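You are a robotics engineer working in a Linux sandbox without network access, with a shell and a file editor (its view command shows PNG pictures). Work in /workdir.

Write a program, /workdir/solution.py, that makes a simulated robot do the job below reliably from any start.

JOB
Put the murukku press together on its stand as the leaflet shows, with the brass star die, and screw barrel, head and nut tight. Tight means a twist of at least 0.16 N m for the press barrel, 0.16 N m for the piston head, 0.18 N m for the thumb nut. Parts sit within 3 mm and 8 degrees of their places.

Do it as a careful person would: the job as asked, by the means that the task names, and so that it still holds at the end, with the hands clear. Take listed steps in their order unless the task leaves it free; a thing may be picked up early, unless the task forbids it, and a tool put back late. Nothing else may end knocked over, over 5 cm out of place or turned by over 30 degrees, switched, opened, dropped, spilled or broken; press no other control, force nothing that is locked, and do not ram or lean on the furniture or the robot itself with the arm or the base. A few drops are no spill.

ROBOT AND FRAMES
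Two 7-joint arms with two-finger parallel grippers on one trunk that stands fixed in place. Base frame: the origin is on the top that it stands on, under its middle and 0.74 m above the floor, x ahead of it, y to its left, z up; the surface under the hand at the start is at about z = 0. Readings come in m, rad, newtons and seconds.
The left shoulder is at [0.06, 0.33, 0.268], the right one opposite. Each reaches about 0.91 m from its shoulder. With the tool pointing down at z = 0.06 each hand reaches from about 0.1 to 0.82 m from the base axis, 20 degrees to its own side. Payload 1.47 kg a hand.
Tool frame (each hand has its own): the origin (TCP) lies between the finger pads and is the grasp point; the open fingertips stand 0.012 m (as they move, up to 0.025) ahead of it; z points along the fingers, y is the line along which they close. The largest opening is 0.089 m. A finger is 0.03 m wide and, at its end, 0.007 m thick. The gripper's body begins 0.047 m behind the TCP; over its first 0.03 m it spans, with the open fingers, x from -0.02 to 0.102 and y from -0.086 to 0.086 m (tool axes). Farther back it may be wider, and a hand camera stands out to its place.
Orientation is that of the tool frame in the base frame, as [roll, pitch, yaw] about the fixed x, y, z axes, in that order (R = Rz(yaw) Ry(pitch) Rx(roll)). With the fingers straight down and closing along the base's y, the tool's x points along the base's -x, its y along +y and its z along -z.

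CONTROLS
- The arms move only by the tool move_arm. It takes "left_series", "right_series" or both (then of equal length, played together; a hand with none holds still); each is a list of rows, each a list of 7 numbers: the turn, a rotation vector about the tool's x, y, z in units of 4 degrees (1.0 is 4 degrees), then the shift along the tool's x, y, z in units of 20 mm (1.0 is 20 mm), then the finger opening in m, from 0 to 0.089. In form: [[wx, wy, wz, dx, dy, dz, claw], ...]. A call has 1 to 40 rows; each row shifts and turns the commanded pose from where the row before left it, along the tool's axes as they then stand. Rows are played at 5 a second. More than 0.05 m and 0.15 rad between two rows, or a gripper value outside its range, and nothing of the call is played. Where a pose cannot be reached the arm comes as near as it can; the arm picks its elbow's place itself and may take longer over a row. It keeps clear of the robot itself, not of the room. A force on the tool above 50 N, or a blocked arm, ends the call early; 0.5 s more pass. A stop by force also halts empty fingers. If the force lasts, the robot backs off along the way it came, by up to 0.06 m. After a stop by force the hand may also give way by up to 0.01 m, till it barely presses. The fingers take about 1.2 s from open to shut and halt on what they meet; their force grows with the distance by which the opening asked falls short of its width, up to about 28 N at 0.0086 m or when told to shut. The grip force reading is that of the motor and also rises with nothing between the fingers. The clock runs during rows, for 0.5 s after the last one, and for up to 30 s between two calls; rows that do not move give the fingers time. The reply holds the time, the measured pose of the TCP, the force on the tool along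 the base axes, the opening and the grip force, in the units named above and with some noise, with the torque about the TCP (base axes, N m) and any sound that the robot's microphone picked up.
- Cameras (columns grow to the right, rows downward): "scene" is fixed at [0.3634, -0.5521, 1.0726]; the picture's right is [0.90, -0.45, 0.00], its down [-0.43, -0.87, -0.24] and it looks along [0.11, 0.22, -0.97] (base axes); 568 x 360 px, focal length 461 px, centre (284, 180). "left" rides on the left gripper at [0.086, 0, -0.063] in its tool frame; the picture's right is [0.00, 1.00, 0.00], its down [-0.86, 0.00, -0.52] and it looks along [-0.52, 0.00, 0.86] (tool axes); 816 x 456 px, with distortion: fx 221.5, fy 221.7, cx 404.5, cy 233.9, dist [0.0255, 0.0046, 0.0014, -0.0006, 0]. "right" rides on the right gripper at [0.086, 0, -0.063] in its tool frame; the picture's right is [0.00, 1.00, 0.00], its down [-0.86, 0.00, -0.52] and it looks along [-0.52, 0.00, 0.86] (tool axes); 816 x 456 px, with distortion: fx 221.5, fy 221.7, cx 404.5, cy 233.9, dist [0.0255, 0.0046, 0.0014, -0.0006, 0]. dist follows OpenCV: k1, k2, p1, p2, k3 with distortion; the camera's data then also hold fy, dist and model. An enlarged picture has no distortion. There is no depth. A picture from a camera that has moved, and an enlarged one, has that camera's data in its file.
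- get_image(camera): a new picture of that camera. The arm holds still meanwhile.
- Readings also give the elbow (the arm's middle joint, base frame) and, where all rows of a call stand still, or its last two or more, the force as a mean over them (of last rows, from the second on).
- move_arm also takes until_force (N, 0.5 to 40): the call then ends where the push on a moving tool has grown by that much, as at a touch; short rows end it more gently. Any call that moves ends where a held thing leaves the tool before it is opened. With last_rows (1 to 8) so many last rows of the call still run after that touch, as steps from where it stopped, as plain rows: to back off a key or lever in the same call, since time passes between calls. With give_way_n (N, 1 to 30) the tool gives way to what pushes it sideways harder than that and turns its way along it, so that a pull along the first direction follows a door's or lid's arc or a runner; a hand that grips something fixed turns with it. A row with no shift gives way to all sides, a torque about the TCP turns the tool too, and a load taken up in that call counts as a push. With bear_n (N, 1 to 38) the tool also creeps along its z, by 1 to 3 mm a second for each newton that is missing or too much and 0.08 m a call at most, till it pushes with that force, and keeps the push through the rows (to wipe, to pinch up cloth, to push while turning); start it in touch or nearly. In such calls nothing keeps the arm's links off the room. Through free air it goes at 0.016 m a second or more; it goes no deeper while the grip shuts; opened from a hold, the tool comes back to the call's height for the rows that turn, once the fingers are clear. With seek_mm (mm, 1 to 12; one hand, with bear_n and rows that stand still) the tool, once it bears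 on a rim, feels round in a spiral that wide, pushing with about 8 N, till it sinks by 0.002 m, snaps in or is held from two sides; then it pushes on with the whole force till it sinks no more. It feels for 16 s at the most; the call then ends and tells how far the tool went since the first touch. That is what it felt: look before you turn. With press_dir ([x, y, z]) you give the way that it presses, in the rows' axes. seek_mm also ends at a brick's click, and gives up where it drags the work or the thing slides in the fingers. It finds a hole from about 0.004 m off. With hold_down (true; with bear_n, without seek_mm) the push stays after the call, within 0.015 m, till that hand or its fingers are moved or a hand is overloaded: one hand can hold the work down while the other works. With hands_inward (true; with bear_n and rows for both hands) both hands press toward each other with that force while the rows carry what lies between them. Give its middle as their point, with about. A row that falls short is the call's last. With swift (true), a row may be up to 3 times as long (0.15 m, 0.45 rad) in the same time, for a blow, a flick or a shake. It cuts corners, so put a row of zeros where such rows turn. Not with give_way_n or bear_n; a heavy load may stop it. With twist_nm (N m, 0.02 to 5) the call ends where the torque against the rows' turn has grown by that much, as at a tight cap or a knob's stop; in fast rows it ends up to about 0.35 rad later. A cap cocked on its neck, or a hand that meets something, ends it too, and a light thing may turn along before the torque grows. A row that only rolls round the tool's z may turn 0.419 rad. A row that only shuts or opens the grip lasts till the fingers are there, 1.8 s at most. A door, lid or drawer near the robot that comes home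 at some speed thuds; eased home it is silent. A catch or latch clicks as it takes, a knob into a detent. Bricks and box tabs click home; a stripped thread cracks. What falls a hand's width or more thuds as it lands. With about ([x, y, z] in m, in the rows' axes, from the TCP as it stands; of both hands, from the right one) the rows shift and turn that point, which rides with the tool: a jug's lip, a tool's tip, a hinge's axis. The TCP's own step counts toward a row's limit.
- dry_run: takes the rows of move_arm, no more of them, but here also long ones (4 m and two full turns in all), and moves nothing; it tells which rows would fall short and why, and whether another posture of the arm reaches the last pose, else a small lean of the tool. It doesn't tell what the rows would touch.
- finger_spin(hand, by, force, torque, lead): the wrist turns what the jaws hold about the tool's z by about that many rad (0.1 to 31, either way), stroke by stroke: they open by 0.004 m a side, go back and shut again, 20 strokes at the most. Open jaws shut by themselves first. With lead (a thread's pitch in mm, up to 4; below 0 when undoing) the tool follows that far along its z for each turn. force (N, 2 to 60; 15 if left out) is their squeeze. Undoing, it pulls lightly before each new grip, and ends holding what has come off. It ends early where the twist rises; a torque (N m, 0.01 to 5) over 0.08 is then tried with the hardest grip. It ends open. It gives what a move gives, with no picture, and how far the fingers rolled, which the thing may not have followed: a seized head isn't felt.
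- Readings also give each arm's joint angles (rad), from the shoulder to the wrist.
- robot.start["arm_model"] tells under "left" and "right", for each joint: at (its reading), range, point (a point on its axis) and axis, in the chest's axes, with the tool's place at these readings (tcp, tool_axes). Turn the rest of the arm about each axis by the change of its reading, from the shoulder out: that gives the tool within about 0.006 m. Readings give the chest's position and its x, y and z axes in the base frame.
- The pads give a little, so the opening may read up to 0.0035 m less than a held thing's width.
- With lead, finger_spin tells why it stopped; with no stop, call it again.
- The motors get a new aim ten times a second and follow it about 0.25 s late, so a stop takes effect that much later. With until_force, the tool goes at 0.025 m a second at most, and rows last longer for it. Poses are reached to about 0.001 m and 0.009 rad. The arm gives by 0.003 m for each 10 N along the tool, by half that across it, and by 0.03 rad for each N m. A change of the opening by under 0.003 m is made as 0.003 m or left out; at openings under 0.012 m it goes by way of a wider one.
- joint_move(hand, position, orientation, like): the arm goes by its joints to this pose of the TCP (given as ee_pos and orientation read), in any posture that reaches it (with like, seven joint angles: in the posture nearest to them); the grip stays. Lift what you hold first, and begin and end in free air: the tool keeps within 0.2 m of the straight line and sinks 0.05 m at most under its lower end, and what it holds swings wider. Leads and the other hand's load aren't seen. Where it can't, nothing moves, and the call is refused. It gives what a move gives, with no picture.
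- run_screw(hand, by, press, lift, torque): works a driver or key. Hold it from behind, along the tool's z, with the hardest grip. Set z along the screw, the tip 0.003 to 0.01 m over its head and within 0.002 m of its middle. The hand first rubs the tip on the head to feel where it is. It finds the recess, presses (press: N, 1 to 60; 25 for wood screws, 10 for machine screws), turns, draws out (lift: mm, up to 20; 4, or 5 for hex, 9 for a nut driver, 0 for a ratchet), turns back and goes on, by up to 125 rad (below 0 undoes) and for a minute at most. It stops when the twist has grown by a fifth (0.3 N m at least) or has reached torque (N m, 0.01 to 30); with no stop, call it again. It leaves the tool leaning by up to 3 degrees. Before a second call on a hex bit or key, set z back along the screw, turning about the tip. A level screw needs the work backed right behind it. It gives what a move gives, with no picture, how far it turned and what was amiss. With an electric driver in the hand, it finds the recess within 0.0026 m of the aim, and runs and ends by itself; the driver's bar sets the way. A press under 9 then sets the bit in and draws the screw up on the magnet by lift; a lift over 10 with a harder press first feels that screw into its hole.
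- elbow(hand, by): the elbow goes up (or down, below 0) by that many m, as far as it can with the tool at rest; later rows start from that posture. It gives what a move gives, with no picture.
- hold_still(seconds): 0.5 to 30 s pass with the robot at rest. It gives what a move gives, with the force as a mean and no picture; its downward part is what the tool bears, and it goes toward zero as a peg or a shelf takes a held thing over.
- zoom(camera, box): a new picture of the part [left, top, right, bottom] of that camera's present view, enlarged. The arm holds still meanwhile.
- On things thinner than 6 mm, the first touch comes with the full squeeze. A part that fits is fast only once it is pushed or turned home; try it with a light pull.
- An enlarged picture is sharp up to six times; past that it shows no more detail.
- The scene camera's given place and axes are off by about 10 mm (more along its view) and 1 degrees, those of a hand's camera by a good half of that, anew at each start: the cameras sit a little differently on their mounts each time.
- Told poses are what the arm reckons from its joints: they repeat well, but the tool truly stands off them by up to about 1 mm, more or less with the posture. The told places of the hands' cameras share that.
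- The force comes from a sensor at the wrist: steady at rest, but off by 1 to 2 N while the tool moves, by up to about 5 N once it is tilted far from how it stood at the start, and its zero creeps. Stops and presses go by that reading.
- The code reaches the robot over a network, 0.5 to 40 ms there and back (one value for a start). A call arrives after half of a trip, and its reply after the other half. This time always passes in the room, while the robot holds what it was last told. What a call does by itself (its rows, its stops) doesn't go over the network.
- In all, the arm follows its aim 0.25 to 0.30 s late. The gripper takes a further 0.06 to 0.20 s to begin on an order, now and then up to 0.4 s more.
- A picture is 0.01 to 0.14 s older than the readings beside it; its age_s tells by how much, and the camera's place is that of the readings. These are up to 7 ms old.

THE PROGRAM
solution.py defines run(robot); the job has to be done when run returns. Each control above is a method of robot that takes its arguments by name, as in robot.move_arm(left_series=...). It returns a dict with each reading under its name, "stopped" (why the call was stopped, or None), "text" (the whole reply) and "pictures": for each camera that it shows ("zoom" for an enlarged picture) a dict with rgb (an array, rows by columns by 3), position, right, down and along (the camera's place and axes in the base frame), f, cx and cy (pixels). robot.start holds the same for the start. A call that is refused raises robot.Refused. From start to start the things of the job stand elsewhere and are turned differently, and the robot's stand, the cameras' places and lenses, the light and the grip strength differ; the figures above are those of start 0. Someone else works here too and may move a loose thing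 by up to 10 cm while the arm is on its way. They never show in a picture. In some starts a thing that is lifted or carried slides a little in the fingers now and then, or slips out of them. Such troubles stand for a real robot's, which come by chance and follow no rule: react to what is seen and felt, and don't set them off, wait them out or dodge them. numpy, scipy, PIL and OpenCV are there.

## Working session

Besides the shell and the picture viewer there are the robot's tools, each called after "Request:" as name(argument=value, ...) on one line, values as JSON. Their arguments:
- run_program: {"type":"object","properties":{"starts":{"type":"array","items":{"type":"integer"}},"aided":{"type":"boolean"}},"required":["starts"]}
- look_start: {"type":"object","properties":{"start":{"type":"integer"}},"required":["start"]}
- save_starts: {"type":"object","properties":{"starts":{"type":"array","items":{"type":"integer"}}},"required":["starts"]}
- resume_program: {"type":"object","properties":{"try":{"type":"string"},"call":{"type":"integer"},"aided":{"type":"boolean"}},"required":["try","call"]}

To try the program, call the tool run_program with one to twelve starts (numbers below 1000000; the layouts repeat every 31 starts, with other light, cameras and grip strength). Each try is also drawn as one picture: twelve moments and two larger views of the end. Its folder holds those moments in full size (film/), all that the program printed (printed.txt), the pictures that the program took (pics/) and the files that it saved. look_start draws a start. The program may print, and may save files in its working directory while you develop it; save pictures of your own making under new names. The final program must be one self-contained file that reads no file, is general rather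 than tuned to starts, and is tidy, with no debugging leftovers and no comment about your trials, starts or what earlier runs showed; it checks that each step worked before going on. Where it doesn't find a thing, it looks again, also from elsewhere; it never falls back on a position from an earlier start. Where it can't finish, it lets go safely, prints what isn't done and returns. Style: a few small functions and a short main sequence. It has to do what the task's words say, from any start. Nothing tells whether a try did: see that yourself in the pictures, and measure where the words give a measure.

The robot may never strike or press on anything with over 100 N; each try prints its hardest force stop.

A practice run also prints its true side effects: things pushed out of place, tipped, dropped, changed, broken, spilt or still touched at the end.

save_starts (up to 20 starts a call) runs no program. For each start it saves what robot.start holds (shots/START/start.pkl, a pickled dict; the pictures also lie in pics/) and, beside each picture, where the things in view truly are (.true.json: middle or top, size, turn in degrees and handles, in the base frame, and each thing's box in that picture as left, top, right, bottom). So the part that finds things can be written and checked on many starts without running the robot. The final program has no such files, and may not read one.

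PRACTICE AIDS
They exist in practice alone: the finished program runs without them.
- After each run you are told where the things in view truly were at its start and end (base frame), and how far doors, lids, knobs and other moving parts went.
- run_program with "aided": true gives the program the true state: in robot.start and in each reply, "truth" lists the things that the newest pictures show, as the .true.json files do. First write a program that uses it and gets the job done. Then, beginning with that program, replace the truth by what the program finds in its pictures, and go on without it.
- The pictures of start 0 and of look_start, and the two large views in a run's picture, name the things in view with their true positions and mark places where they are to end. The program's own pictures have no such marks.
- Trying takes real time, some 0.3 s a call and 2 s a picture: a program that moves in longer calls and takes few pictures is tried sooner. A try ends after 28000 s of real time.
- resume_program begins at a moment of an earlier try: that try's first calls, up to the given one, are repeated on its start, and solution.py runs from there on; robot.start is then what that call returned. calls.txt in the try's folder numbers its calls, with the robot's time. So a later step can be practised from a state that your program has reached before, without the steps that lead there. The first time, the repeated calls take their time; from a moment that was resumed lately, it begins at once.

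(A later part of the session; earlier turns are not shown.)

```bash
cd /workdir; ls dev dev/src; wc -l dev/src/*.py; cat dev/src/j_build.py
```

```text
dev:
a.png
b.png
base0.py
build.py
dies.py
dr.sh
ed.py
ends.py
fin.py
final_044.py
kin0.py
lg.sh
m0.png
m0.txt
m1.png
m1.txt
m2.png
m3.png
mock.py
mont.py
o.png
pairs_barrel.pkl
pairs_head.pkl
pairs_nut.pkl
pairs_ring.pkl
pairs_stardie.pkl
pairs_washer.pkl
rw.py
sm.sh
spy.py
src
src_v1
src_v2
src_v3
src_v4
src_v5
src_v6
src_v7
strips.pkl
t1.py
t10.py
t11.py
t12.py
t13.py
t14.py
t15.py
t16.py
t2.py
t20.py
t21.py
t22.py
t23.py
t24.py
t25.py
t26.py
t27.py
t28.py
t29.py
t3.py
t30.py
t31.py
t32.py
t33.py
t34.py
t35.py
t36.py
t37.py
t38.py
t39.py
t4.py
t40.py
t41.py
t42.py
t43.py
t44.py
t45.py
t46.py
t47.py
t48.py
t49.py
t5.py
t50.py
t51.py
t52.py
t53.py
t54.py
t55.py
t56.py
t57.py
t6.py
t7.py
t8.py
t9.py
tab.py
tab.txt
tab2.py
util.py
x0.py
x1.py
x10.py
x11.py
x12.py
x2.py
x3.py
x4.py
x5.py
x6.py
x7.py
x8.py
x9.py

dev/src:
a_geom.py
b_parts.py
c_view.py
d_fit.py
e_arm.py
f_world.py
g_find.py
h_look.py
i_grasp.py
j_build.py
k_main.py
   132 dev/src/a_geom.py
    76 dev/src/b_parts.py
   101 dev/src/c_view.py
   141 dev/src/d_fit.py
   237 dev/src/e_arm.py
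   212 dev/src/f_world.py
   208 dev/src/g_find.py
   232 dev/src/h_look.py
   286 dev/src/i_grasp.py
   441 dev/src/j_build.py
    67 dev/src/k_main.py
  2133 total


# ---------------------------------------------------------------- working at the press

PALM = 0.047
HOPS = np.vstack([circle(1.2 * MM * count, count=max(1, 6 * count)) for count in range(4)])

# The height of each part's foot: where it meets the press if it is off the axis, where it first rests, and at home.
HEIGHTS = {"ring": (0.022, 0.017, 0.017), "star die": (0.040, 0.0365, 0.020), "barrel": (0.033, 0.029, 0.0226),
           "head": (0.1176, 0.042, 0.035), "crank": (0.166, 0.151, 0.142), "washer": (0.166, 0.156, 0.154),
           "nut": (0.166, 0.163, 0.157)}


def sweep(world, arm, tool, opening, rise, ignoring=()):
    """The longest clockwise run of poses that a hand can take round the press, at this pose and above it."""
    axis = pose(world.axis)
    frames = [axis @ pose(axes=turn(-yaw * Z)) @ inverse(axis) @ tool for yaw in YAWS]
    points = world.obstacles(but=[arm.load, world.stack[0], *ignoring])
    out = np.linalg.norm((points - world.axis)[:, :2], axis=1)
    points, hand = points[(out > 0.032) & (out < 0.35)], gripper_boxes(opening)
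    fine = world.reaches(arm, frames) & world.reaches(arm, [shifted(frame, rise * Z) for frame in frames])
    fine = [ok and world.clearance([frame], hand, points) > 6 * MM for frame, ok in zip(frames, fine)]
    runs = [list(run) for ok, run in itertools.groupby(range(2 * len(fine)), lambda i: fine[i % len(fine)]) if ok]
    return [frames[index % len(frames)] for index in max(runs, key=len, default=[])[:len(frames) - 3]]


def builders(world):
    """The arms that can work over the stand from above; failing that, the nearer one."""
    tool = from_above(world.axis + 0.07 * Z, 0)
    able = [arm for arm in world.arms if len(sweep(world, arm, tool, 0.05, 0.19, world.located())) > 8]
    return able or [min(world.arms, key=lambda arm: np.linalg.norm(arm.chain.shoulder - world.axis))]


def builder(world):
    """The arm that has measured where the press stands; if that is in doubt, it is measured anew."""
    if world.gauged_by is None:
        gauge_stack(world, builders(world)[0])
    return world.gauged_by


def middle_first(frames):
    return [frames[index] for index in sorted(range(len(frames)), key=lambda i: abs(i - len(frames) / 2 + 0.5))]


def go_over_press(world, arm, tools, rise):
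    """Goes to a pose this far above the first of the tool poses that can be reached; returns that one."""
    for tool in unlike(enumerate(tools), lambda tool: tool, 8):
        if try_travel(world, arm, shifted(tool, rise * Z), [tool]):
            return tool
    raise NoRoom(f"the {arm.side} hand cannot get over the press")


def choose_plan(world, thing, failed):
    """The arm to take a thing with, and whether that can put it straight onto the press."""
    for direct, arms in ((True, builders(world)), (False, world.arms)):
        costs = {arm: next(grasps_for(world, arm, thing, direct), [math.inf])[0] for arm in arms
                 if (arm, direct) not in failed}
        places = np.array([thing.centre, world.axis] if direct else [thing.centre])
        for arm in costs:
            stretch = np.linalg.norm((places - arm.chain.shoulder)[:, :2], axis=1).max()
            costs[arm] += 4 * max(0, stretch - 0.58)
        if min(costs.values(), default=math.inf) < math.inf:
            return min(costs, key=costs.get), direct
    return None, False


def fetch(world, thing, enough=None):
    """Gets a part into a hand that can put it onto the press; first sets it upright or nearer, if need be.

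    Given a test for what is enough, it only sets the part down anew till that is met.
    """
    failed, seen_by = set(), None
    for _ in range(18):
        if thing.pose is None:
            search(world, thing)
        if enough and enough(thing):
            return None
        arm, direct = choose_plan(world, thing, failed | {(arm, True) for arm in world.arms if enough})
        if arm is None and seen_by:
            shove(world, thing)
            failed, seen_by = set(), None
            continue
        arm = arm or best_viewer(world, thing.centre, 0.14)
        if direct and world.gauged_by is not arm:
            gauge_stack(world, arm)
        if seen_by is not arm:
            seen_by = arm if inspect(world, arm, thing) else None
            if seen_by is None and thing.pose is not None:
                failed.add((arm, direct))
        elif not pick(world, arm, thing, direct):
            failed.add((arm, direct))
        elif direct:
            return arm
        else:
            put_down(world, arm)
            failed, seen_by = set(), None
    raise Trouble(f"the {thing.name} is out of reach")


def stand_up(world, thing):
    """Sets a lying part on its end before it can roll away."""
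    fetch(world, thing, enough=lambda part: abs(part.pose[2, 2]) > 0.9)


def clear_press(world, but):
    """Moves aside the loose parts that lie across the stand."""
    def is_clear(part):
        return np.linalg.norm((apply(part.pose, part.skin) - world.axis)[:, :2], axis=1).min() > 0.05
    for part in world.located(but=[but, *world.stack]):
        if part.name in HEIGHTS:
            fetch(world, part, enough=is_clear)


def check_press(world, arm):
    """Makes sure, just before a part goes down, that the press is where it was measured."""
    thing = arm.load
    thing.pose = arm.pose @ arm.grasp.hold
    stand = world.stack[0]
    frame, match = fit(stand, stand.pose, [arm.zoom(stand.centre, 0.085)], RESTING, others=world.located(but=[stand]))
    if match < 0.35 or gap(frame, stand.pose) > 3.5 * MM:
        world.gauged_by = None
        raise Trouble("the stand has been moved")


def carry_to_press(world, thing, order=middle_first):
    """Fetches a part and holds it upright just over the press; gives the arm and the part's pose at first rest."""
    clear_press(world, thing)
    arm, (rim, rest, _) = fetch(world, thing), HEIGHTS[thing.name]
    rise = rim - rest + 0.02
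    tools = sweep(world, arm, pose(world.axis + rest * Z) @ inverse(arm.grasp.hold), arm.grasp.opening, rise)
    frame = go_over_press(world, arm, order(tools), rise) @ arm.grasp.hold
    check_press(world, arm)
    look_in_hand(arm)
    arm.go(shifted(frame, rise * Z) @ inverse(arm.grasp.hold))
    return arm, frame


def foot_height(arm):
    return (arm.pose @ arm.grasp.hold)[2, 3]


def touch_rim(arm, frame):
    """Learns how high the load sits in the fingers by setting it on the rim, just beside its place."""
    rim, rest, _ = HEIGHTS[arm.load.name]
    tool = shifted(frame, (rim - rest) * Z + 0.005 * arm.aim[:3, 1]) @ inverse(arm.grasp.hold)
    arm.go(shifted(tool, 0.02 * Z))
    touched = arm.feel(shifted(tool, -0.008 * Z), 3)
    sag = foot_height(arm) - rim
    if not touched or abs(sag) > 8 * MM:
        raise Trouble(f"the {arm.load.name} sits askew in the fingers")
    arm.grasp.hold = inverse(arm.pose) @ shifted(arm.pose @ arm.grasp.hold, -sag * Z)


def seat(world, arm, frame):
    """Lowers the load to its first rest, hopping round that place for as long as it stands on the rim."""
    rim, rest, home = HEIGHTS[arm.load.name]
    touch_rim(arm, frame)
    tool, end = frame @ inverse(arm.grasp.hold), max(home, rest - 0.01) - rest - 0.004
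    seated = rest + min(3 * MM, (rim - rest) / 2) + 3 * MM * arm.load.thin
    for hop in HOPS[:19] if arm.load.tall else HOPS:
        raised = shifted(arm.aim, 3 * MM * Z)
        arm.go(raised, shifted(tool, hop + (raised[2, 3] - tool[2, 3]) * Z))
        arm.feel(shifted(tool, hop + max(rim - rest - 0.005, end) * Z), 2, 0.4 * MM)
        for force in (3, 4, 5):
            if seated < foot_height(arm) < rim - 2.5 * MM:
                arm.feel(shifted(arm.aim, (rest + end - foot_height(arm)) * Z), force)
        if not arm.holds(arm.grasp.width):
            raise Trouble(f"the {arm.load.name} has slipped")
        if foot_height(arm) < seated:
            return
    world.gauged_by = None
    raise Trouble(f"the {arm.load.name} does not go into its place")


def add_to_stack(world, thing):
    heading = 0.0 if thing.pose is None else bearing(thing.pose[:3, 0])
    thing.pose, thing.turns = pose(world.axis + HEIGHTS[thing.name][2] * Z, turn(heading * Z)), 0.0
    world.stack.append(thing)


def leave_on_press(world, arm):
    thing = arm.load
    let_go(arm)
    add_to_stack(world, thing)


def lost_over_press(world, thing):
    return thing.pose is None and thing.lost_at is not None and np.linalg.norm((thing.lost_at - world.axis)[:2]) < 0.07


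def spot_on_press(world, thing):
    """Looks whether a lost part has landed on the press; if so, notes its pose. The washer hides the crank's hub."""
    start = pose(world.axis + HEIGHTS[thing.name][1] * Z)
    top = max(start[2, 3] + thing.height, *(part.top for part in world.stack))
    views = close_views(world, builder(world), apply(start, thing.middle * Z), thing.radius + 0.02, top)
    if thing.thin:
        hub = [("brass", 1.0, circle(0.0075, count=16))]
        frame, match = start, max((1 - agreement([view], hub, start[None])[0] for view in views), default=0)
    else:
        start = best_heading(thing, views, start[:3, 3])
        frame, match = fit(thing, start, views, others=neighbours(world, thing))
    if match > 0.6 and gap(frame, start) < 0.012:
        thing.pose = frame


def mount(world, thing):
    """Puts a part onto the press and lets go of it, unless it has fallen into its place."""
    if lost_over_press(world, thing):
        spot_on_press(world, thing)
        if thing.pose is not None and tilt_of(thing.pose) < 4 and thing.pose[2, 3] < HEIGHTS[thing.name][1] + 2.5 * MM:
            add_to_stack(world, thing)
            return
    arm, frame = carry_to_press(world, thing)
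    seat(world, arm, frame)
    leave_on_press(world, arm)


def feel_top(world, expected):
    """The height at which the shut fingertips touch the press on its axis."""
    arm = builder(world)
    arm.claw, tip = SHUT, finger_tip(SHUT)
    tools = sweep(world, arm, from_above(world.axis + (expected + tip) * Z, 0), SHUT, 0.03)
    tool = go_over_press(world, arm, sorted(tools, key=arm.off), 0.03)
    arm.go(shifted(tool, 0.017 * Z))
    arm.feel(shifted(tool, -0.008 * Z), 3)
    height = arm.pose[2, 3] - tip
    arm.go(shifted(tool, 0.04 * Z), stride=0.02)
    return height


def coax_die(world, heading):
    """Pushes a die that lies on the ring's rim toward the middle."""
    rim = world.things["ring"].top + 1.2 * MM + finger_tip(SHUT)
    for yaw in (heading + math.pi / 2, heading - math.pi / 2):
        arm = builder(world)
        start = from_above(world.axis + rim * Z - 0.062 * level(heading), yaw)
        if push_along(world, arm, start, 0.03 * level(heading)):
            break


def drop_die(world, die):
    """Lets the die fall into the ring from the ring's rim, and feels whether it lies flat in there."""
    if lost_over_press(world, die):
        add_to_stack(world, die)
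    if die not in world.stack:
        arm, frame = carry_to_press(world, die)
        arm.feel(shifted(frame, -0.006 * Z) @ inverse(arm.grasp.hold), 3)
        leave_on_press(world, arm)
    for heading in np.radians((0, 180, 90, 270, 45, 225)):
        above = feel_top(world, die.top) - die.top
        if abs(above) < 3 * MM:
            return
        if above < 0:
            break
        coax_die(world, heading)
    world.take_off(die)
    search(world, die)
    raise Trouble("the die does not lie in the ring")


def key_crank(world, crank):
    """Sets the crank on the square and turns it, bearing lightly, till it drops home."""
    def knob_away(tools):
        arm = world.gauged_by
        helper = unit((world.other(arm).chain.shoulder - world.axis) * (1, 1, 0))
        return sorted(tools[:-7] or tools[:1], key=lambda tool: (tool @ arm.grasp.hold)[:3, 0] @ turn(0.8 * Z) @ helper)
    if lost_over_press(world, crank):
        spot_on_press(world, crank)
    arm, frame = carry_to_press(world, crank, knob_away)
    seat(world, arm, frame)
    for angle in (1.75, -1.75, 1.75):
        if foot_height(arm) > HEIGHTS["crank"][2] + 3 * MM:
            arm.roll(angle, 0.05, wait=3, bear_n=4, twist_nm=0.06)
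            arm.roll(0, wait=10, bear_n=6)
    if foot_height(arm) > HEIGHTS["crank"][2] + 3 * MM:
        raise Trouble("the crank does not drop onto the square")
    leave_on_press(world, arm)


# ---------------------------------------------------------------- screwing

PITCHES = {"barrel": 2 * MM, "head": 2 * MM, "nut": MM}


def come_to_turn(world, height, opening, rise):
    """Brings the hand over the press, wound back for a stroke; gives the arm, its pose lower down, and the stroke."""
    arm, step = builder(world), YAWS[1]
    arm.claw = opening
    tools = sweep(world, arm, from_above(world.axis + height * Z, 0), opening, rise)
    start = go_over_press(world, arm, middle_first(tools), rise)
    here = next(index for index, tool in enumerate(tools) if tool is start)
    back, ahead = (next((count for count in range(len(way), 0, -2) if arm.can_go([start] + way[:count])), 0)
                   for way in (tools[:here][::-1], tools[here + 1:]))
    if back + ahead < 2:
        raise NoRoom(f"the {arm.side} hand has no room to turn")
    arm.roll(-back * step, wait=1)
    return arm, tools[here - back], (back + ahead) * step


def rolled(start, frame):
    """The clockwise angle from one pose of a hand that points down to another."""
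    return (bearing(start[:3, 0]) - bearing(frame[:3, 0]) + 0.1) % math.tau - 0.1


def wind_back(arm, start, opening):
    """Opens the fingers and rolls them back to the pose at which a stroke starts."""
    arm.grip(opening)
    angle = rolled(start, arm.aim)
    arm.go(start @ pose(axes=turn(angle * Z)))
    arm.roll(-angle, wait=1)


def run_down(world, thing):
    """Turns a part down its thread, stroke by stroke, till it bottoms."""
    (_, rest, home), (_, waist, width, depth) = HEIGHTS[thing.name], thing.waists[0]
    pitch, opening = PITCHES[thing.name], width + 0.012
    arm, start, stroke = come_to_turn(world, rest + waist - depth + finger_tip(width), opening, 0.04)
    if arm.feel(start, 6, 3 * MM):
        raise Trouble(f"the fingers do not get round the {thing.name}")
    stops, most = 0, thing.turns + (rest - home) / pitch + 3
    while stops < 2 and thing.turns < most:
        if not arm.shut_on(width):
            world.take_off(thing)
            raise Trouble(f"the {thing.name} is not on the press")
        stops = stops + 1 if arm.roll(stroke, 0.16, wait=3, bear_n=4, twist_nm=0.08) else 0
        thing.turns += rolled(start, arm.pose) / math.tau
        wind_back(arm, shifted(start, -min(thing.turns * pitch, rest - home) * Z), opening)
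    arm.go(shifted(arm.aim, 0.04 * Z), stride=0.02)


def twist_once(arm, start, stroke, opening, twist, **options):
    """Makes one slow stroke with the hardest grip; tells whether the twist has stopped it, and how far it went."""
    arm.grip(SHUT)
    if options:
        arm.roll(0, wait=10, **options)
    stopped, angle = arm.roll(stroke, 0.04, wait=2, twist_nm=twist, **options), rolled(start, arm.pose)
    wind_back(arm, start, opening)
    return stopped, angle


def twist_home(arm, start, stroke, opening, slack, twist, **options):
    """Turns on till the twist has been met twice; tells whether it has.

    The slack is the angle by which the whole press may turn along. Within it, the last twist has to come at once.
    """
    met, stroke = 0, min(stroke, 1.5)
    for _ in range(math.ceil((slack + 2.5) / stroke) + 2):
        stopped, angle = twist_once(arm, start, stroke, opening, twist, **options)
        met, slack = met + stopped, slack - angle
        if stopped and met > 1 and (angle < 0.3 or slack < 0):
            return True
    return False


def check_thread(world, thing, top):
    """Makes sure that a part is all the way down, and that it was its thread that took it there."""
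    if top > thing.top + 2.5 * MM:
        raise Trouble(f"the {thing.name} does not run down its thread")
    if thing.turns < 1.5:
        world.stack.remove(thing)
        if thing.name == "barrel":
            thing.pose = thing.flipped()
        raise Trouble(f"the thread of the {thing.name} has not taken")


def tighten_under_palm(world, thing):
    """Tightens a part while the palm bears on it, so that the ring cannot turn on the stand."""
    opening = thing.waists[0][2] + 0.008
    arm, start, stroke = come_to_turn(world, thing.top - PALM, opening, 0.08)
    arm.feel(shifted(start, 0.012 * Z), 6, 3 * MM)
    arm.feel(shifted(start, -0.005 * Z), 3)
    start = shifted(start, (arm.pose[2, 3] - start[2, 3] + MM) * Z)
    try:
        check_thread(world, thing, arm.pose[2, 3] + PALM)
        return any(twist_home(arm, start, stroke, opening, 0, 0.24, bear_n=push) for push in (14, 22))
    finally:
        arm.grip(opening)
        arm.go(shifted(arm.aim, 0.08 * Z), stride=0.02)


def screw_on(world, thing):
    """Puts a threaded part onto the press, runs it down and tightens it."""
    if thing not in world.stack:
        mount(world, thing)
    try:
        run_down(world, thing)
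        if not (tighten_nut if thing.name == "nut" else tighten_under_palm)(world, thing):
            raise Trouble(f"the {thing.name} does not come tight")
    finally:
        world.gauged_by = None


def blocking_poses(world, helper):
    """Poses in which shut fingers stand in the path of the crank's knob, each with the knob's way to them."""
    turner, knob, options = world.other(helper), bearing(world.things["crank"].pose[:3, 0]), []
    for yaw, pitch in itertools.product(YAWS, np.radians((-80, -65, -50, 65, 80))):
        axes = turn(yaw * Z) @ turn(pitch * Y) @ DOWN
        out = -unit(axes[:, 2] * (1, 1, 0))
        tool = pose(world.axis + 0.053 * out + 0.165 * Z - finger_tip(SHUT) * axes[:, 2], axes)
        way = (knob - bearing(out)) % math.tau
        crowding = 1 + out @ unit((turner.chain.shoulder - world.axis) * (1, 1, 0))
        options.append((tool, way, 0.08 * way + 0.5 * crowding + abs(abs(pitch) - 1.2) + 0.3 * (pitch > 0)))
    options = within_range(world, helper, options, lambda option: option[0])
    points, hand = world.obstacles(), gripper_boxes(SHUT)

    def extra(option):
        return 0 if world.clearance(approach(option[0]), hand, points) > 0.01 else None
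    return unlike(best_first(options, [option[2] for option in options], extra), lambda option: option[0], 8)


def stop_steadying(world, helper):
    helper.steadying = False
    make_way(world, helper, helper.aim)
    helper.go(backed(helper.aim, STANDOFF), stride=0.015)


def tighten_nut(world, nut):
    """Tightens the nut while the other hand blocks the crank, so that the press cannot turn along."""
    check_thread(world, nut, feel_top(world, nut.top))
    (_, waist, width, depth), helper = nut.waists[0], world.other(world.gauged_by)
    height, opening = nut.pose[2, 3] + waist - depth + finger_tip(width), width + 0.012
    gauge_stack(world, world.gauged_by)
    for tool, way, _ in blocking_poses(world, helper):
        helper.claw = SHUT
        if try_travel(world, helper, backed(tool, STANDOFF), [tool]):
            helper.steadying = True
            try:
                if helper.feel(tool, 3, 3 * MM):
                    continue
                arm, start, stroke = come_to_turn(world, height, opening, 0.04)
                tight = not arm.feel(start, 6, 3 * MM) and any(
                    twist_home(arm, start, stroke, opening, way + 1.3, twist) for twist in (0.25, 0.21))
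                if tight:
                    twist_once(arm, start, min(stroke, 0.7), opening, 0.32)
                arm.go(shifted(arm.aim, 0.04 * Z), stride=0.02)
                return tight
            except NoRoom:
                continue
            finally:
                stop_steadying(world, helper)
    return False
```

```bash
cd /workdir; cat dev/src/k_main.py; cat dev/x12.py; cat dev/src/i_grasp.py
```

```text
# ---------------------------------------------------------------- the job

STEPS = [(mount, "ring", "ring in the stand"), (drop_die, "star die", "star die in the ring"),
         (screw_on, "barrel", "barrel screwed in"), (screw_on, "head", "head screwed on"),
         (key_crank, "crank", "crank on the square"), (mount, "washer", "washer on the stud"),
         (screw_on, "nut", "nut screwed on")]


def empty_hand(world, arm):
    """Puts the load down on a bare spot; what is gone or badly held is let down where it is and noted as lost."""
    thing = arm.load
    arm.grip(SHUT)
    thing.pose = arm.pose @ arm.grasp.hold
    with contextlib.suppress(Trouble):
        if arm.holds(arm.grasp.width):
            if np.linalg.norm((thing.pose[:3, 3] - world.axis)[:2]) < 0.02:
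                arm.go(shifted(arm.aim, (HEIGHTS[thing.name][0] + 0.02 - foot_height(arm)) * Z), stride=0.01)
            put_down(world, arm)
    if arm.load:
        arm.aim = arm.pose
        if arm.width > 3 * MM:
            arm.move(shifted(arm.aim, -arm.aim[2, 3] * Z), stride=2 * MM, until_force=3)
        let_go(arm)
        thing.lose()


def recover(world):
    """Leaves both hands empty and in free air."""
    for arm in world.arms:
        arm.aim = arm.pose
        if arm.load:
            empty_hand(world, arm)
        elif not arm.waiting:
            arm.grip(min(OPEN, arm.width + 0.012) if arm.claw == SHUT else arm.claw)
            arm.move(backed(arm.aim, 0.05), stride=0.015)


def persist(world, action, *arguments, tries=15):
    """Tries an action several times, unless the same keeps going wrong; tells whether it has worked."""
    setbacks = []
    while len(setbacks) < tries and (len(setbacks) < 7 or len(set(setbacks[-7:])) > 1):
        try:
            action(world, *arguments)
            return True
        except Trouble as trouble:
            print(f"Setback: {trouble}.")
            setbacks.append(str(trouble))
            if action is not recover and not persist(world, recover, tries=3):
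                break
    return False


def withdraw(world):
    for arm in world.arms:
        make_way(world, arm, arm.aim)


def run(robot):
    world, steps = World(robot), list(STEPS)
    if persist(world, get_bearings, robot, tries=2) and persist(world, survey, tries=5):
        persist(world, stand_up, world.things["barrel"], tries=3)
        while steps and persist(world, steps[0][0], world.things[steps[0][1]]):
            steps.pop(0)
        persist(world, withdraw, tries=2)
    print("Not done: " + ", ".join(step[2] for step in steps) if steps else "The press is put together and tight.")

def begin(robot, d, step):
    global T0
    T0 = _time.time(); robot = Spy(robot); robot.n, s = _pickle.load(open(d + '/ck.pkl', 'rb'))[step]
    robot.start = _pickle.load(open(d + '/start.pkl', 'rb')); world = World(robot); r = robot.hold_still(seconds=0.5)
    for a in world.arms: a.read(r)
    _restore(world, s)
    for a in world.arms: a.aim = a.pose
    return world
def show(arm, world):
    arm.zoom(world.axis + 0.03 * Z, 0.05); t = TRUTH['star die']; builtins.print(t['centre'], t['tilt'], t['yaw'], 'ring', TRUTH['die ring']['centre'], TRUTH['die ring']['tilt'])
def run(robot):
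    world = begin(robot, '/workdir/runs/054_start128', 1); die = world.things['star die']; add_to_stack(world, die)
    arm = world.gauged_by = world.arms[1]; arm.claw = SHUT
    arm.go(shifted(arm.aim, 0.03 * Z)); show(arm, world); tip = finger_tip(SHUT); up = arm.aim
    for force in (6, 12):
        arm.go(pose(world.axis + (0.045 + tip) * Z, up[:3, :3])); arm.feel(shifted(arm.aim, -0.026 * Z), force); builtins.print('centre', force, arm.pose[2, 3] - tip); arm.go(up); show(arm, world)
    for heading in np.radians((0, 90, 180, 270)):
        arm.go(pose(world.axis + 0.012 * level(heading) + (0.045 + tip) * Z, up[:3, :3])); arm.feel(shifted(arm.aim, -0.026 * Z), 6); builtins.print('side', heading, arm.pose[2, 3] - tip); arm.go(up); show(arm, world)


# ---------------------------------------------------------------- taking things up and setting them down

STANDOFF = 0.07
GRAZING_POINTS = (0.0135, 0.0155, 0.011)


class Grasp:
    """A way to hold a thing: the tool's pose, the thing's pose in the tool frame, and the width at the pads.

    In a grazing grasp a corner of each fingertip slides over whatever a low thing lies on. The point along the
    fingertips that meets the thing changes from one attempt to the next.
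    """

    def __init__(self, tool, hold, width, cost, grazing=False):
        self.tool, self.hold, self.width, self.cost, self.grazing = tool, hold, width, cost, grazing
        self.opening = min(OPEN, width + (0.008 if grazing else 0.014))


def backed(frame, distance):
    return shifted(frame, -distance * frame[:3, 2])


def approach(tool):
    return [backed(tool, distance) for distance in (0, 0.03, STANDOFF)]


def slant(tool):
    """The angle between the fingers and straight down."""
    return math.acos(np.clip(-tool[2, 2], -1, 1))


def best_first(options, costs, extra):
    """The options in the order of their costs plus an extra cost that takes long to reckon; None rules one out."""
    heap = [(cost, index, False) for index, cost in enumerate(costs) if cost < math.inf]
    heapq.heapify(heap)
    while heap:
        cost, index, complete = heapq.heappop(heap)
        if complete:
            yield cost, options[index]
        elif (more := extra(options[index])) is not None:
            heapq.heappush(heap, (cost + more, index, True))


def unlike(options, tool_of, count):
    """The first few of the options whose tool poses differ well from those before them."""
    earlier = []
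    for _, option in options:
        steps = [change(tool, tool_of(option)) for tool in earlier]
        if all(np.linalg.norm(step[:3]) > 0.04 or np.linalg.norm(step[3:]) > 0.33 for step in steps):
            earlier.append(tool_of(option))
            yield option
            if len(earlier) == count:
                return


def ways_to_hold(thing, direct):
    """Waists and flats, each with a pitch of the tool. In a direct way the thing can go onto the press as it is."""
    if thing.on_edge(thing.pose):
        return []
    if direct:
        pitches = range(-30, 31, 5) if thing.thin else [0] * (tilt_of(thing.pose) < 6)
        return [(thing.waists[0], math.radians(pitch) * Y) for pitch in pitches]
    return ([(waist, math.radians(pitch) * Y) for waist in thing.waists for pitch in range(-180, 180, 10)]
            + [(flat, sign * math.pi / 2 * X) for flat in thing.flats for sign in (1, -1)])


def all_grasps(thing, direct):
    choices = itertools.product(thing.like_poses(), ways_to_hold(thing, direct), YAWS)
    for frame, ((x, z, width, depth), pitch), yaw in choices:
        axes = turn(yaw * Z) @ turn(pitch) @ DOWN
        up = frame[2, :3] @ axes
        if up[2] > -0.45:
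            continue
        cost = slant(frame @ pose(axes=axes)) ** 2 + slant(axes) ** 2 + 3 * up[1] ** 2
        for deep, aside in itertools.product((1.0, 0.7), (0.0, 0.008) if abs(up[0]) > 0.1 else (0.0,)):
            tool = pose((x, 0, z) + axes @ (math.copysign(aside, up[0]), 0, deep * depth - finger_tip(width)), axes)
            if apply(frame @ tool, box((-0.015, 0.015), [0], [finger_tip(width)]))[:, 2].min() > MM:
                yield Grasp(frame @ tool, inverse(tool), width, cost + (1 - deep) + 15 * aside)
        if thing.height < 0.02 and abs(frame[2, 2]) > 0.999 and abs(up[0]) > 0.4:
            ground, corner = (frame[2, 2] < 0) * thing.height * Z, GRAZING_POINTS[thing.grazed % len(GRAZING_POINTS)]
            tool = pose(ground + axes @ (math.copysign(corner, up[0]), 0, -finger_tip(width)), axes)
            yield Grasp(frame @ tool, inverse(tool), width, cost + 0.7, grazing=True)


def fits_round(thing, grasp):
    """Whether the hand touches the thing with its pads alone."""
    return box_distance(apply(grasp.hold, thing.skin), gripper_boxes(grasp.width + 1.5 * MM)) > 0.4 * MM


def room_at(world, tool, grasp, points):
    """The hand's clearance as it comes to this pose or leaves it."""
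    way = [backed(tool, distance) for distance in (0, 0.02, 0.045, STANDOFF)]
    room = world.clearance(way[:1], gripper_boxes(grasp.width), points, ample=0.012)
    return room if room < MM else world.clearance(way, gripper_boxes(grasp.opening), points, ample=room)


def within_range(world, arm, options, tool_of):
    """Those of the options whose tool pose the arm reaches, and from a way back as well."""
    tools = [tool_of(option) for option in options]
    if not tools:
        return []
    fine = world.reaches(arm, tools) & world.reaches(arm, [backed(tool, STANDOFF) for tool in tools])
    return list(itertools.compress(options, fine))


def stances(thing, grasp):
    """Costs and poses of the tool that set a thing on the table at the origin; a small one may fall a little."""
    tool, hand = inverse(grasp.hold), np.vstack(gripper_corners(grasp.width))
    options, by_flats = [], abs(tool[2, 1]) > 0.5
    for lean in np.radians((0, 90, -90) if thing.tall or by_flats else range(-100, 101, 10)):
        axes = turn(lean * tool[:3, 0 if by_flats else 1])
        stance = pose(-(thing.corners @ axes[2]).min() * Z, axes) @ tool
        if slant(stance) < 1.23:
            fall = max(0, 0.8 * MM - apply(stance, hand)[:, 2].min())
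            if fall <= (0 if thing.tall else 0.02):
                options.append((3 * abs(lean) + 60 * fall, shifted(stance, fall * Z)))
    return sorted(options, key=lambda option: option[0])


def grasps_for(world, arm, thing, direct):
    """The grasps that an arm can take, with their costs, the best first."""
    points = world.obstacles(but=[thing])
    points = points[np.linalg.norm(points - thing.centre, axis=1) < 0.34]
    grasps = within_range(world, arm, list(all_grasps(thing, direct)), lambda grasp: grasp.tool)

    def least(grasp):
        return 3 * max(0, slant(inverse(grasp.hold)) - 1.23)

    def extra(grasp):
        tool = shifted(grasp.tool, 0.005 * grasp.grazing * Z)
        room = room_at(world, tool, grasp, points)
        if room > MM and fits_round(thing, grasp) and (ends := [(0.0,)] if direct else stances(thing, grasp)):
            outward = tool[:3, 0] @ unit(tool[:3, 3] - arm.chain.shoulder)
            return ends[0][0] - least(grasp) + 0.4 * ramp(-room, -6 * MM, 0) + 0.05 * (1 - outward)
        return None
    return best_first(grasps, [grasp.cost + least(grasp) for grasp in grasps], extra)


def last_look(world, arm, thing):
    """Makes sure, just before the fingers go down, that a thing is where it was measured."""
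    view = arm.zoom(thing.centre, thing.radius + 0.025)
    frame, match = fit(thing, thing.pose, [view], RESTING, others=neighbours(world, thing))
    if match < 0.4 or np.linalg.norm(apply(frame, thing.middle) - thing.centre) > 5 * MM:
        raise Trouble(f"the {thing.name} has been moved")


def pick(world, arm, thing, direct):
    """Takes a thing up; tells whether the arm could get at it."""
    for grasp in unlike(grasps_for(world, arm, thing, direct), lambda grasp: grasp.tool, 8):
        arm.claw, lifted = grasp.opening, shifted(grasp.tool, 0.04 * Z)
        if try_travel(world, arm, backed(grasp.tool, STANDOFF), [grasp.tool, lifted]):
            break
    else:
        return False
    last_look(world, arm, thing)
    arm.go(backed(grasp.tool, 0.04))
    bumped = arm.feel(shifted(grasp.tool, 0.007 * grasp.grazing * Z), 6, 3 * MM)
    if grasp.grazing and not bumped:
        thing.grazed += 1
        arm.feel(shifted(grasp.tool, -0.005 * Z), 2, 0.5 * MM)
    if bumped or not arm.shut_on(grasp.width):
        arm.grip(grasp.opening)
        arm.go(backed(arm.aim, STANDOFF), stride=0.015)
        raise Trouble(f"the fingers have missed the {thing.name}")
    arm.load, arm.grasp = thing, grasp
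    arm.go(lifted, stride=0.01)
    return True


def look_in_hand(arm):
    """Notes it if the load has slid or swung in the fingers by more than a picture could mistake."""
    thing, grasp = arm.load, arm.grasp
    thing.pose = arm.pose @ grasp.hold
    if "brass" in thing.colours:
        view = arm.zoom(thing.centre, thing.radius + 0.015, True)
        frame, match = fit(thing, thing.pose, [view], GRIPPED, axes=arm.pose[:3, :3])
        hold = inverse(arm.pose) @ frame
        slide = apply(hold, thing.middle) - apply(grasp.hold, thing.middle)
        swung = np.linalg.norm(change(grasp.hold, hold)[3:])
        if match > 0.5 and (np.linalg.norm(slide[::2]) > 4.5 * MM or swung > 0.16):
            grasp.hold = shifted(hold, -slide[1] * Y)


def let_go(arm):
    thing, arm.load = arm.load, None
    thing.pose = arm.pose @ arm.grasp.hold
    arm.grip(arm.grasp.opening)
    arm.go(backed(arm.aim, STANDOFF), stride=0.015)


def free_spots(world, thing):
    """Bare places with room round them, and their costs: best within easy reach of an arm that works at the stand."""
    room = cKDTree(world.obstacles(but=[thing])[:, :2]).query(world.bare[:, :2])[0]
    spread_out = np.linalg.norm(thing.corners[:, :2], axis=1).max()
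    costs = (np.linalg.norm(world.bare - thing.centre, axis=1) + np.linalg.norm(world.bare - world.axis, axis=1)
             + 8 * np.maximum(0.11 - room, 0))
    reach = [np.linalg.norm((world.bare - arm.chain.shoulder)[:, :2], axis=1) for arm in builders(world)]
    costs += 15 * np.maximum(np.abs(np.array(reach) - 0.45) - 0.15, 0).min(0)
    costs += 10 * np.maximum(0.17 - cKDTree(world.robot_skin[:, :2]).query(world.bare[:, :2])[0], 0)
    costs += 10 * np.maximum(0.18 - world.bare[:, 0], 0)
    chosen = []
    for index in np.argsort(costs):
        apart = all(np.linalg.norm(world.bare[index] - spot) > 0.05 for spot, _ in chosen)
        if apart and room[index] > spread_out + 0.02 and len(chosen) < 20:
            chosen.append((world.bare[index], costs[index]))
    return chosen


def put_down(world, arm):
    """Sets the load on a bare spot, as upright as the grip allows; if that is lying, it points another way."""
    thing, grasp, points = arm.load, arm.grasp, world.obstacles(but=[arm.load])
    choices, ends = itertools.product(stances(thing, grasp)[:4], free_spots(world, thing), YAWS[::2]), []
    for (stance_cost, stance), (spot, spot_cost), yaw in choices:
        tool = pose(spot, turn(yaw * Z)) @ stance
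        ends.append((tool, spot_cost + stance_cost + (tool @ grasp.hold)[:2, 2] @ thing.pose[:2, 2]))
    ends = within_range(world, arm, ends, lambda end: end[0])

    def extra(end):
        room = room_at(world, shifted(end[0], 0.012 * Z), grasp, points)
        turning = np.linalg.norm(change(arm.aim, end[0])[3:])
        return 0.1 * turning + ramp(-room, -0.012, 0) if room > 6 * MM else None
    for tool, _ in unlike(best_first(ends, [end[1] for end in ends], extra), lambda end: end[0], 12):
        if try_travel(world, arm, shifted(tool, 0.04 * Z), [tool, backed(tool, STANDOFF)]):
            break
    else:
        raise Trouble(f"no room to put the {thing.name} down")
    frame = tool @ grasp.hold
    look_in_hand(arm)
    tool = frame @ inverse(grasp.hold)
    arm.go(shifted(tool, 0.035 * Z))
    arm.feel(shifted(tool, -0.012 * Z), 3, 1.5 * MM)
    let_go(arm)


def shoves(world, thing):
    """Strokes of shut fingertips that push a part toward open table: the first pose, the way, and the cost."""
    body, points = apply(thing.pose, thing.skin), world.obstacles(but=[thing])
    low, spots = body[:, 2].min(), cKDTree([spot for spot, _ in free_spots(world, thing)])
    above, height = cKDTree(points[points[:, 2] > low + 2 * MM]), low + min(0.3 * (thing.top - low), 0.012)
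    for heading in YAWS[::2]:
        ahead = level(heading)
        rooms = [above.query(body + way * ahead)[0].min() for way in (0, 0.015, 0.03, 0.045)]
        if min(rooms) > min(rooms[0] - MM, 4 * MM):
            rolling = (1 - abs(thing.pose[2, 2])) * (1 - abs(thing.pose[:3, 2] @ ahead))
            cost = 20 * spots.query(thing.centre + 0.045 * ahead)[0] + (5 if thing.thin else 1) * rolling
            rear = body[np.argmin(body @ ahead)] - thing.centre
            for yaw, pitch, back in itertools.product(YAWS[::2], (-0.9, -0.45, 0, 0.45, 0.9), (0.013, 0.025)):
                axes = turn(yaw * Z) @ turn(pitch * Y) @ DOWN
                place = thing.centre * (1, 1, 0) + (rear @ ahead - back) * ahead
                edge = axes @ (-0.015 * np.sign(pitch), 0, finger_tip(SHUT))
                yield pose(place + height * Z - edge, axes), (back + 0.035) * ahead, cost + pitch ** 2 + 20 * back


def push_along(world, arm, start, way):
    """Sets the shut fingertips down at a pose and pushes along a way; tells whether the arm got there."""
    arm.claw = SHUT
    if not try_travel(world, arm, backed(start, STANDOFF), [start, shifted(start, way)]):
        return False
    if not arm.feel(shifted(start, 0.008 * Z), 3, 3 * MM):
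        arm.feel(start, 2, 0.5 * MM)
    arm.feel(shifted(arm.aim, way), 6, 2 * MM)
    arm.go(shifted(arm.aim, -3 * MM * unit(way)), backed(arm.aim, STANDOFF), stride=0.015)
    return True


def shove(world, thing):
    """Pushes away a part that the fingers cannot get round; a disc that stands on edge topples."""
    strokes, hand = list(shoves(world, thing)), gripper_boxes(SHUT)
    points, others = world.obstacles(), world.obstacles(but=[thing])
    options = [(arm, *stroke) for arm in world.arms
               for stroke in within_range(world, arm, strokes, lambda stroke: stroke[0])]

    def extra(option):
        start, way = shifted(option[1], 3 * MM * Z), option[2]
        room = min(world.clearance(approach(start), hand, points, ample=3 * MM),
                   world.clearance([shifted(start, way / count) for count in (1, 1.5, 3)], hand, others, ample=3 * MM))
        return 0.3 * option[0].waiting if room > 2.5 * MM else None
    ranked = best_first(options, [option[3] for option in options], extra)
    for arm, start, way, _ in unlike(ranked, lambda option: option[1], 8):
        if push_along(world, arm, start, way):
            thing.mirages += [thing.centre] * thing.on_edge(thing.pose)
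            thing.lose()
            return
    raise Trouble(f"the {thing.name} is out of reach")
```

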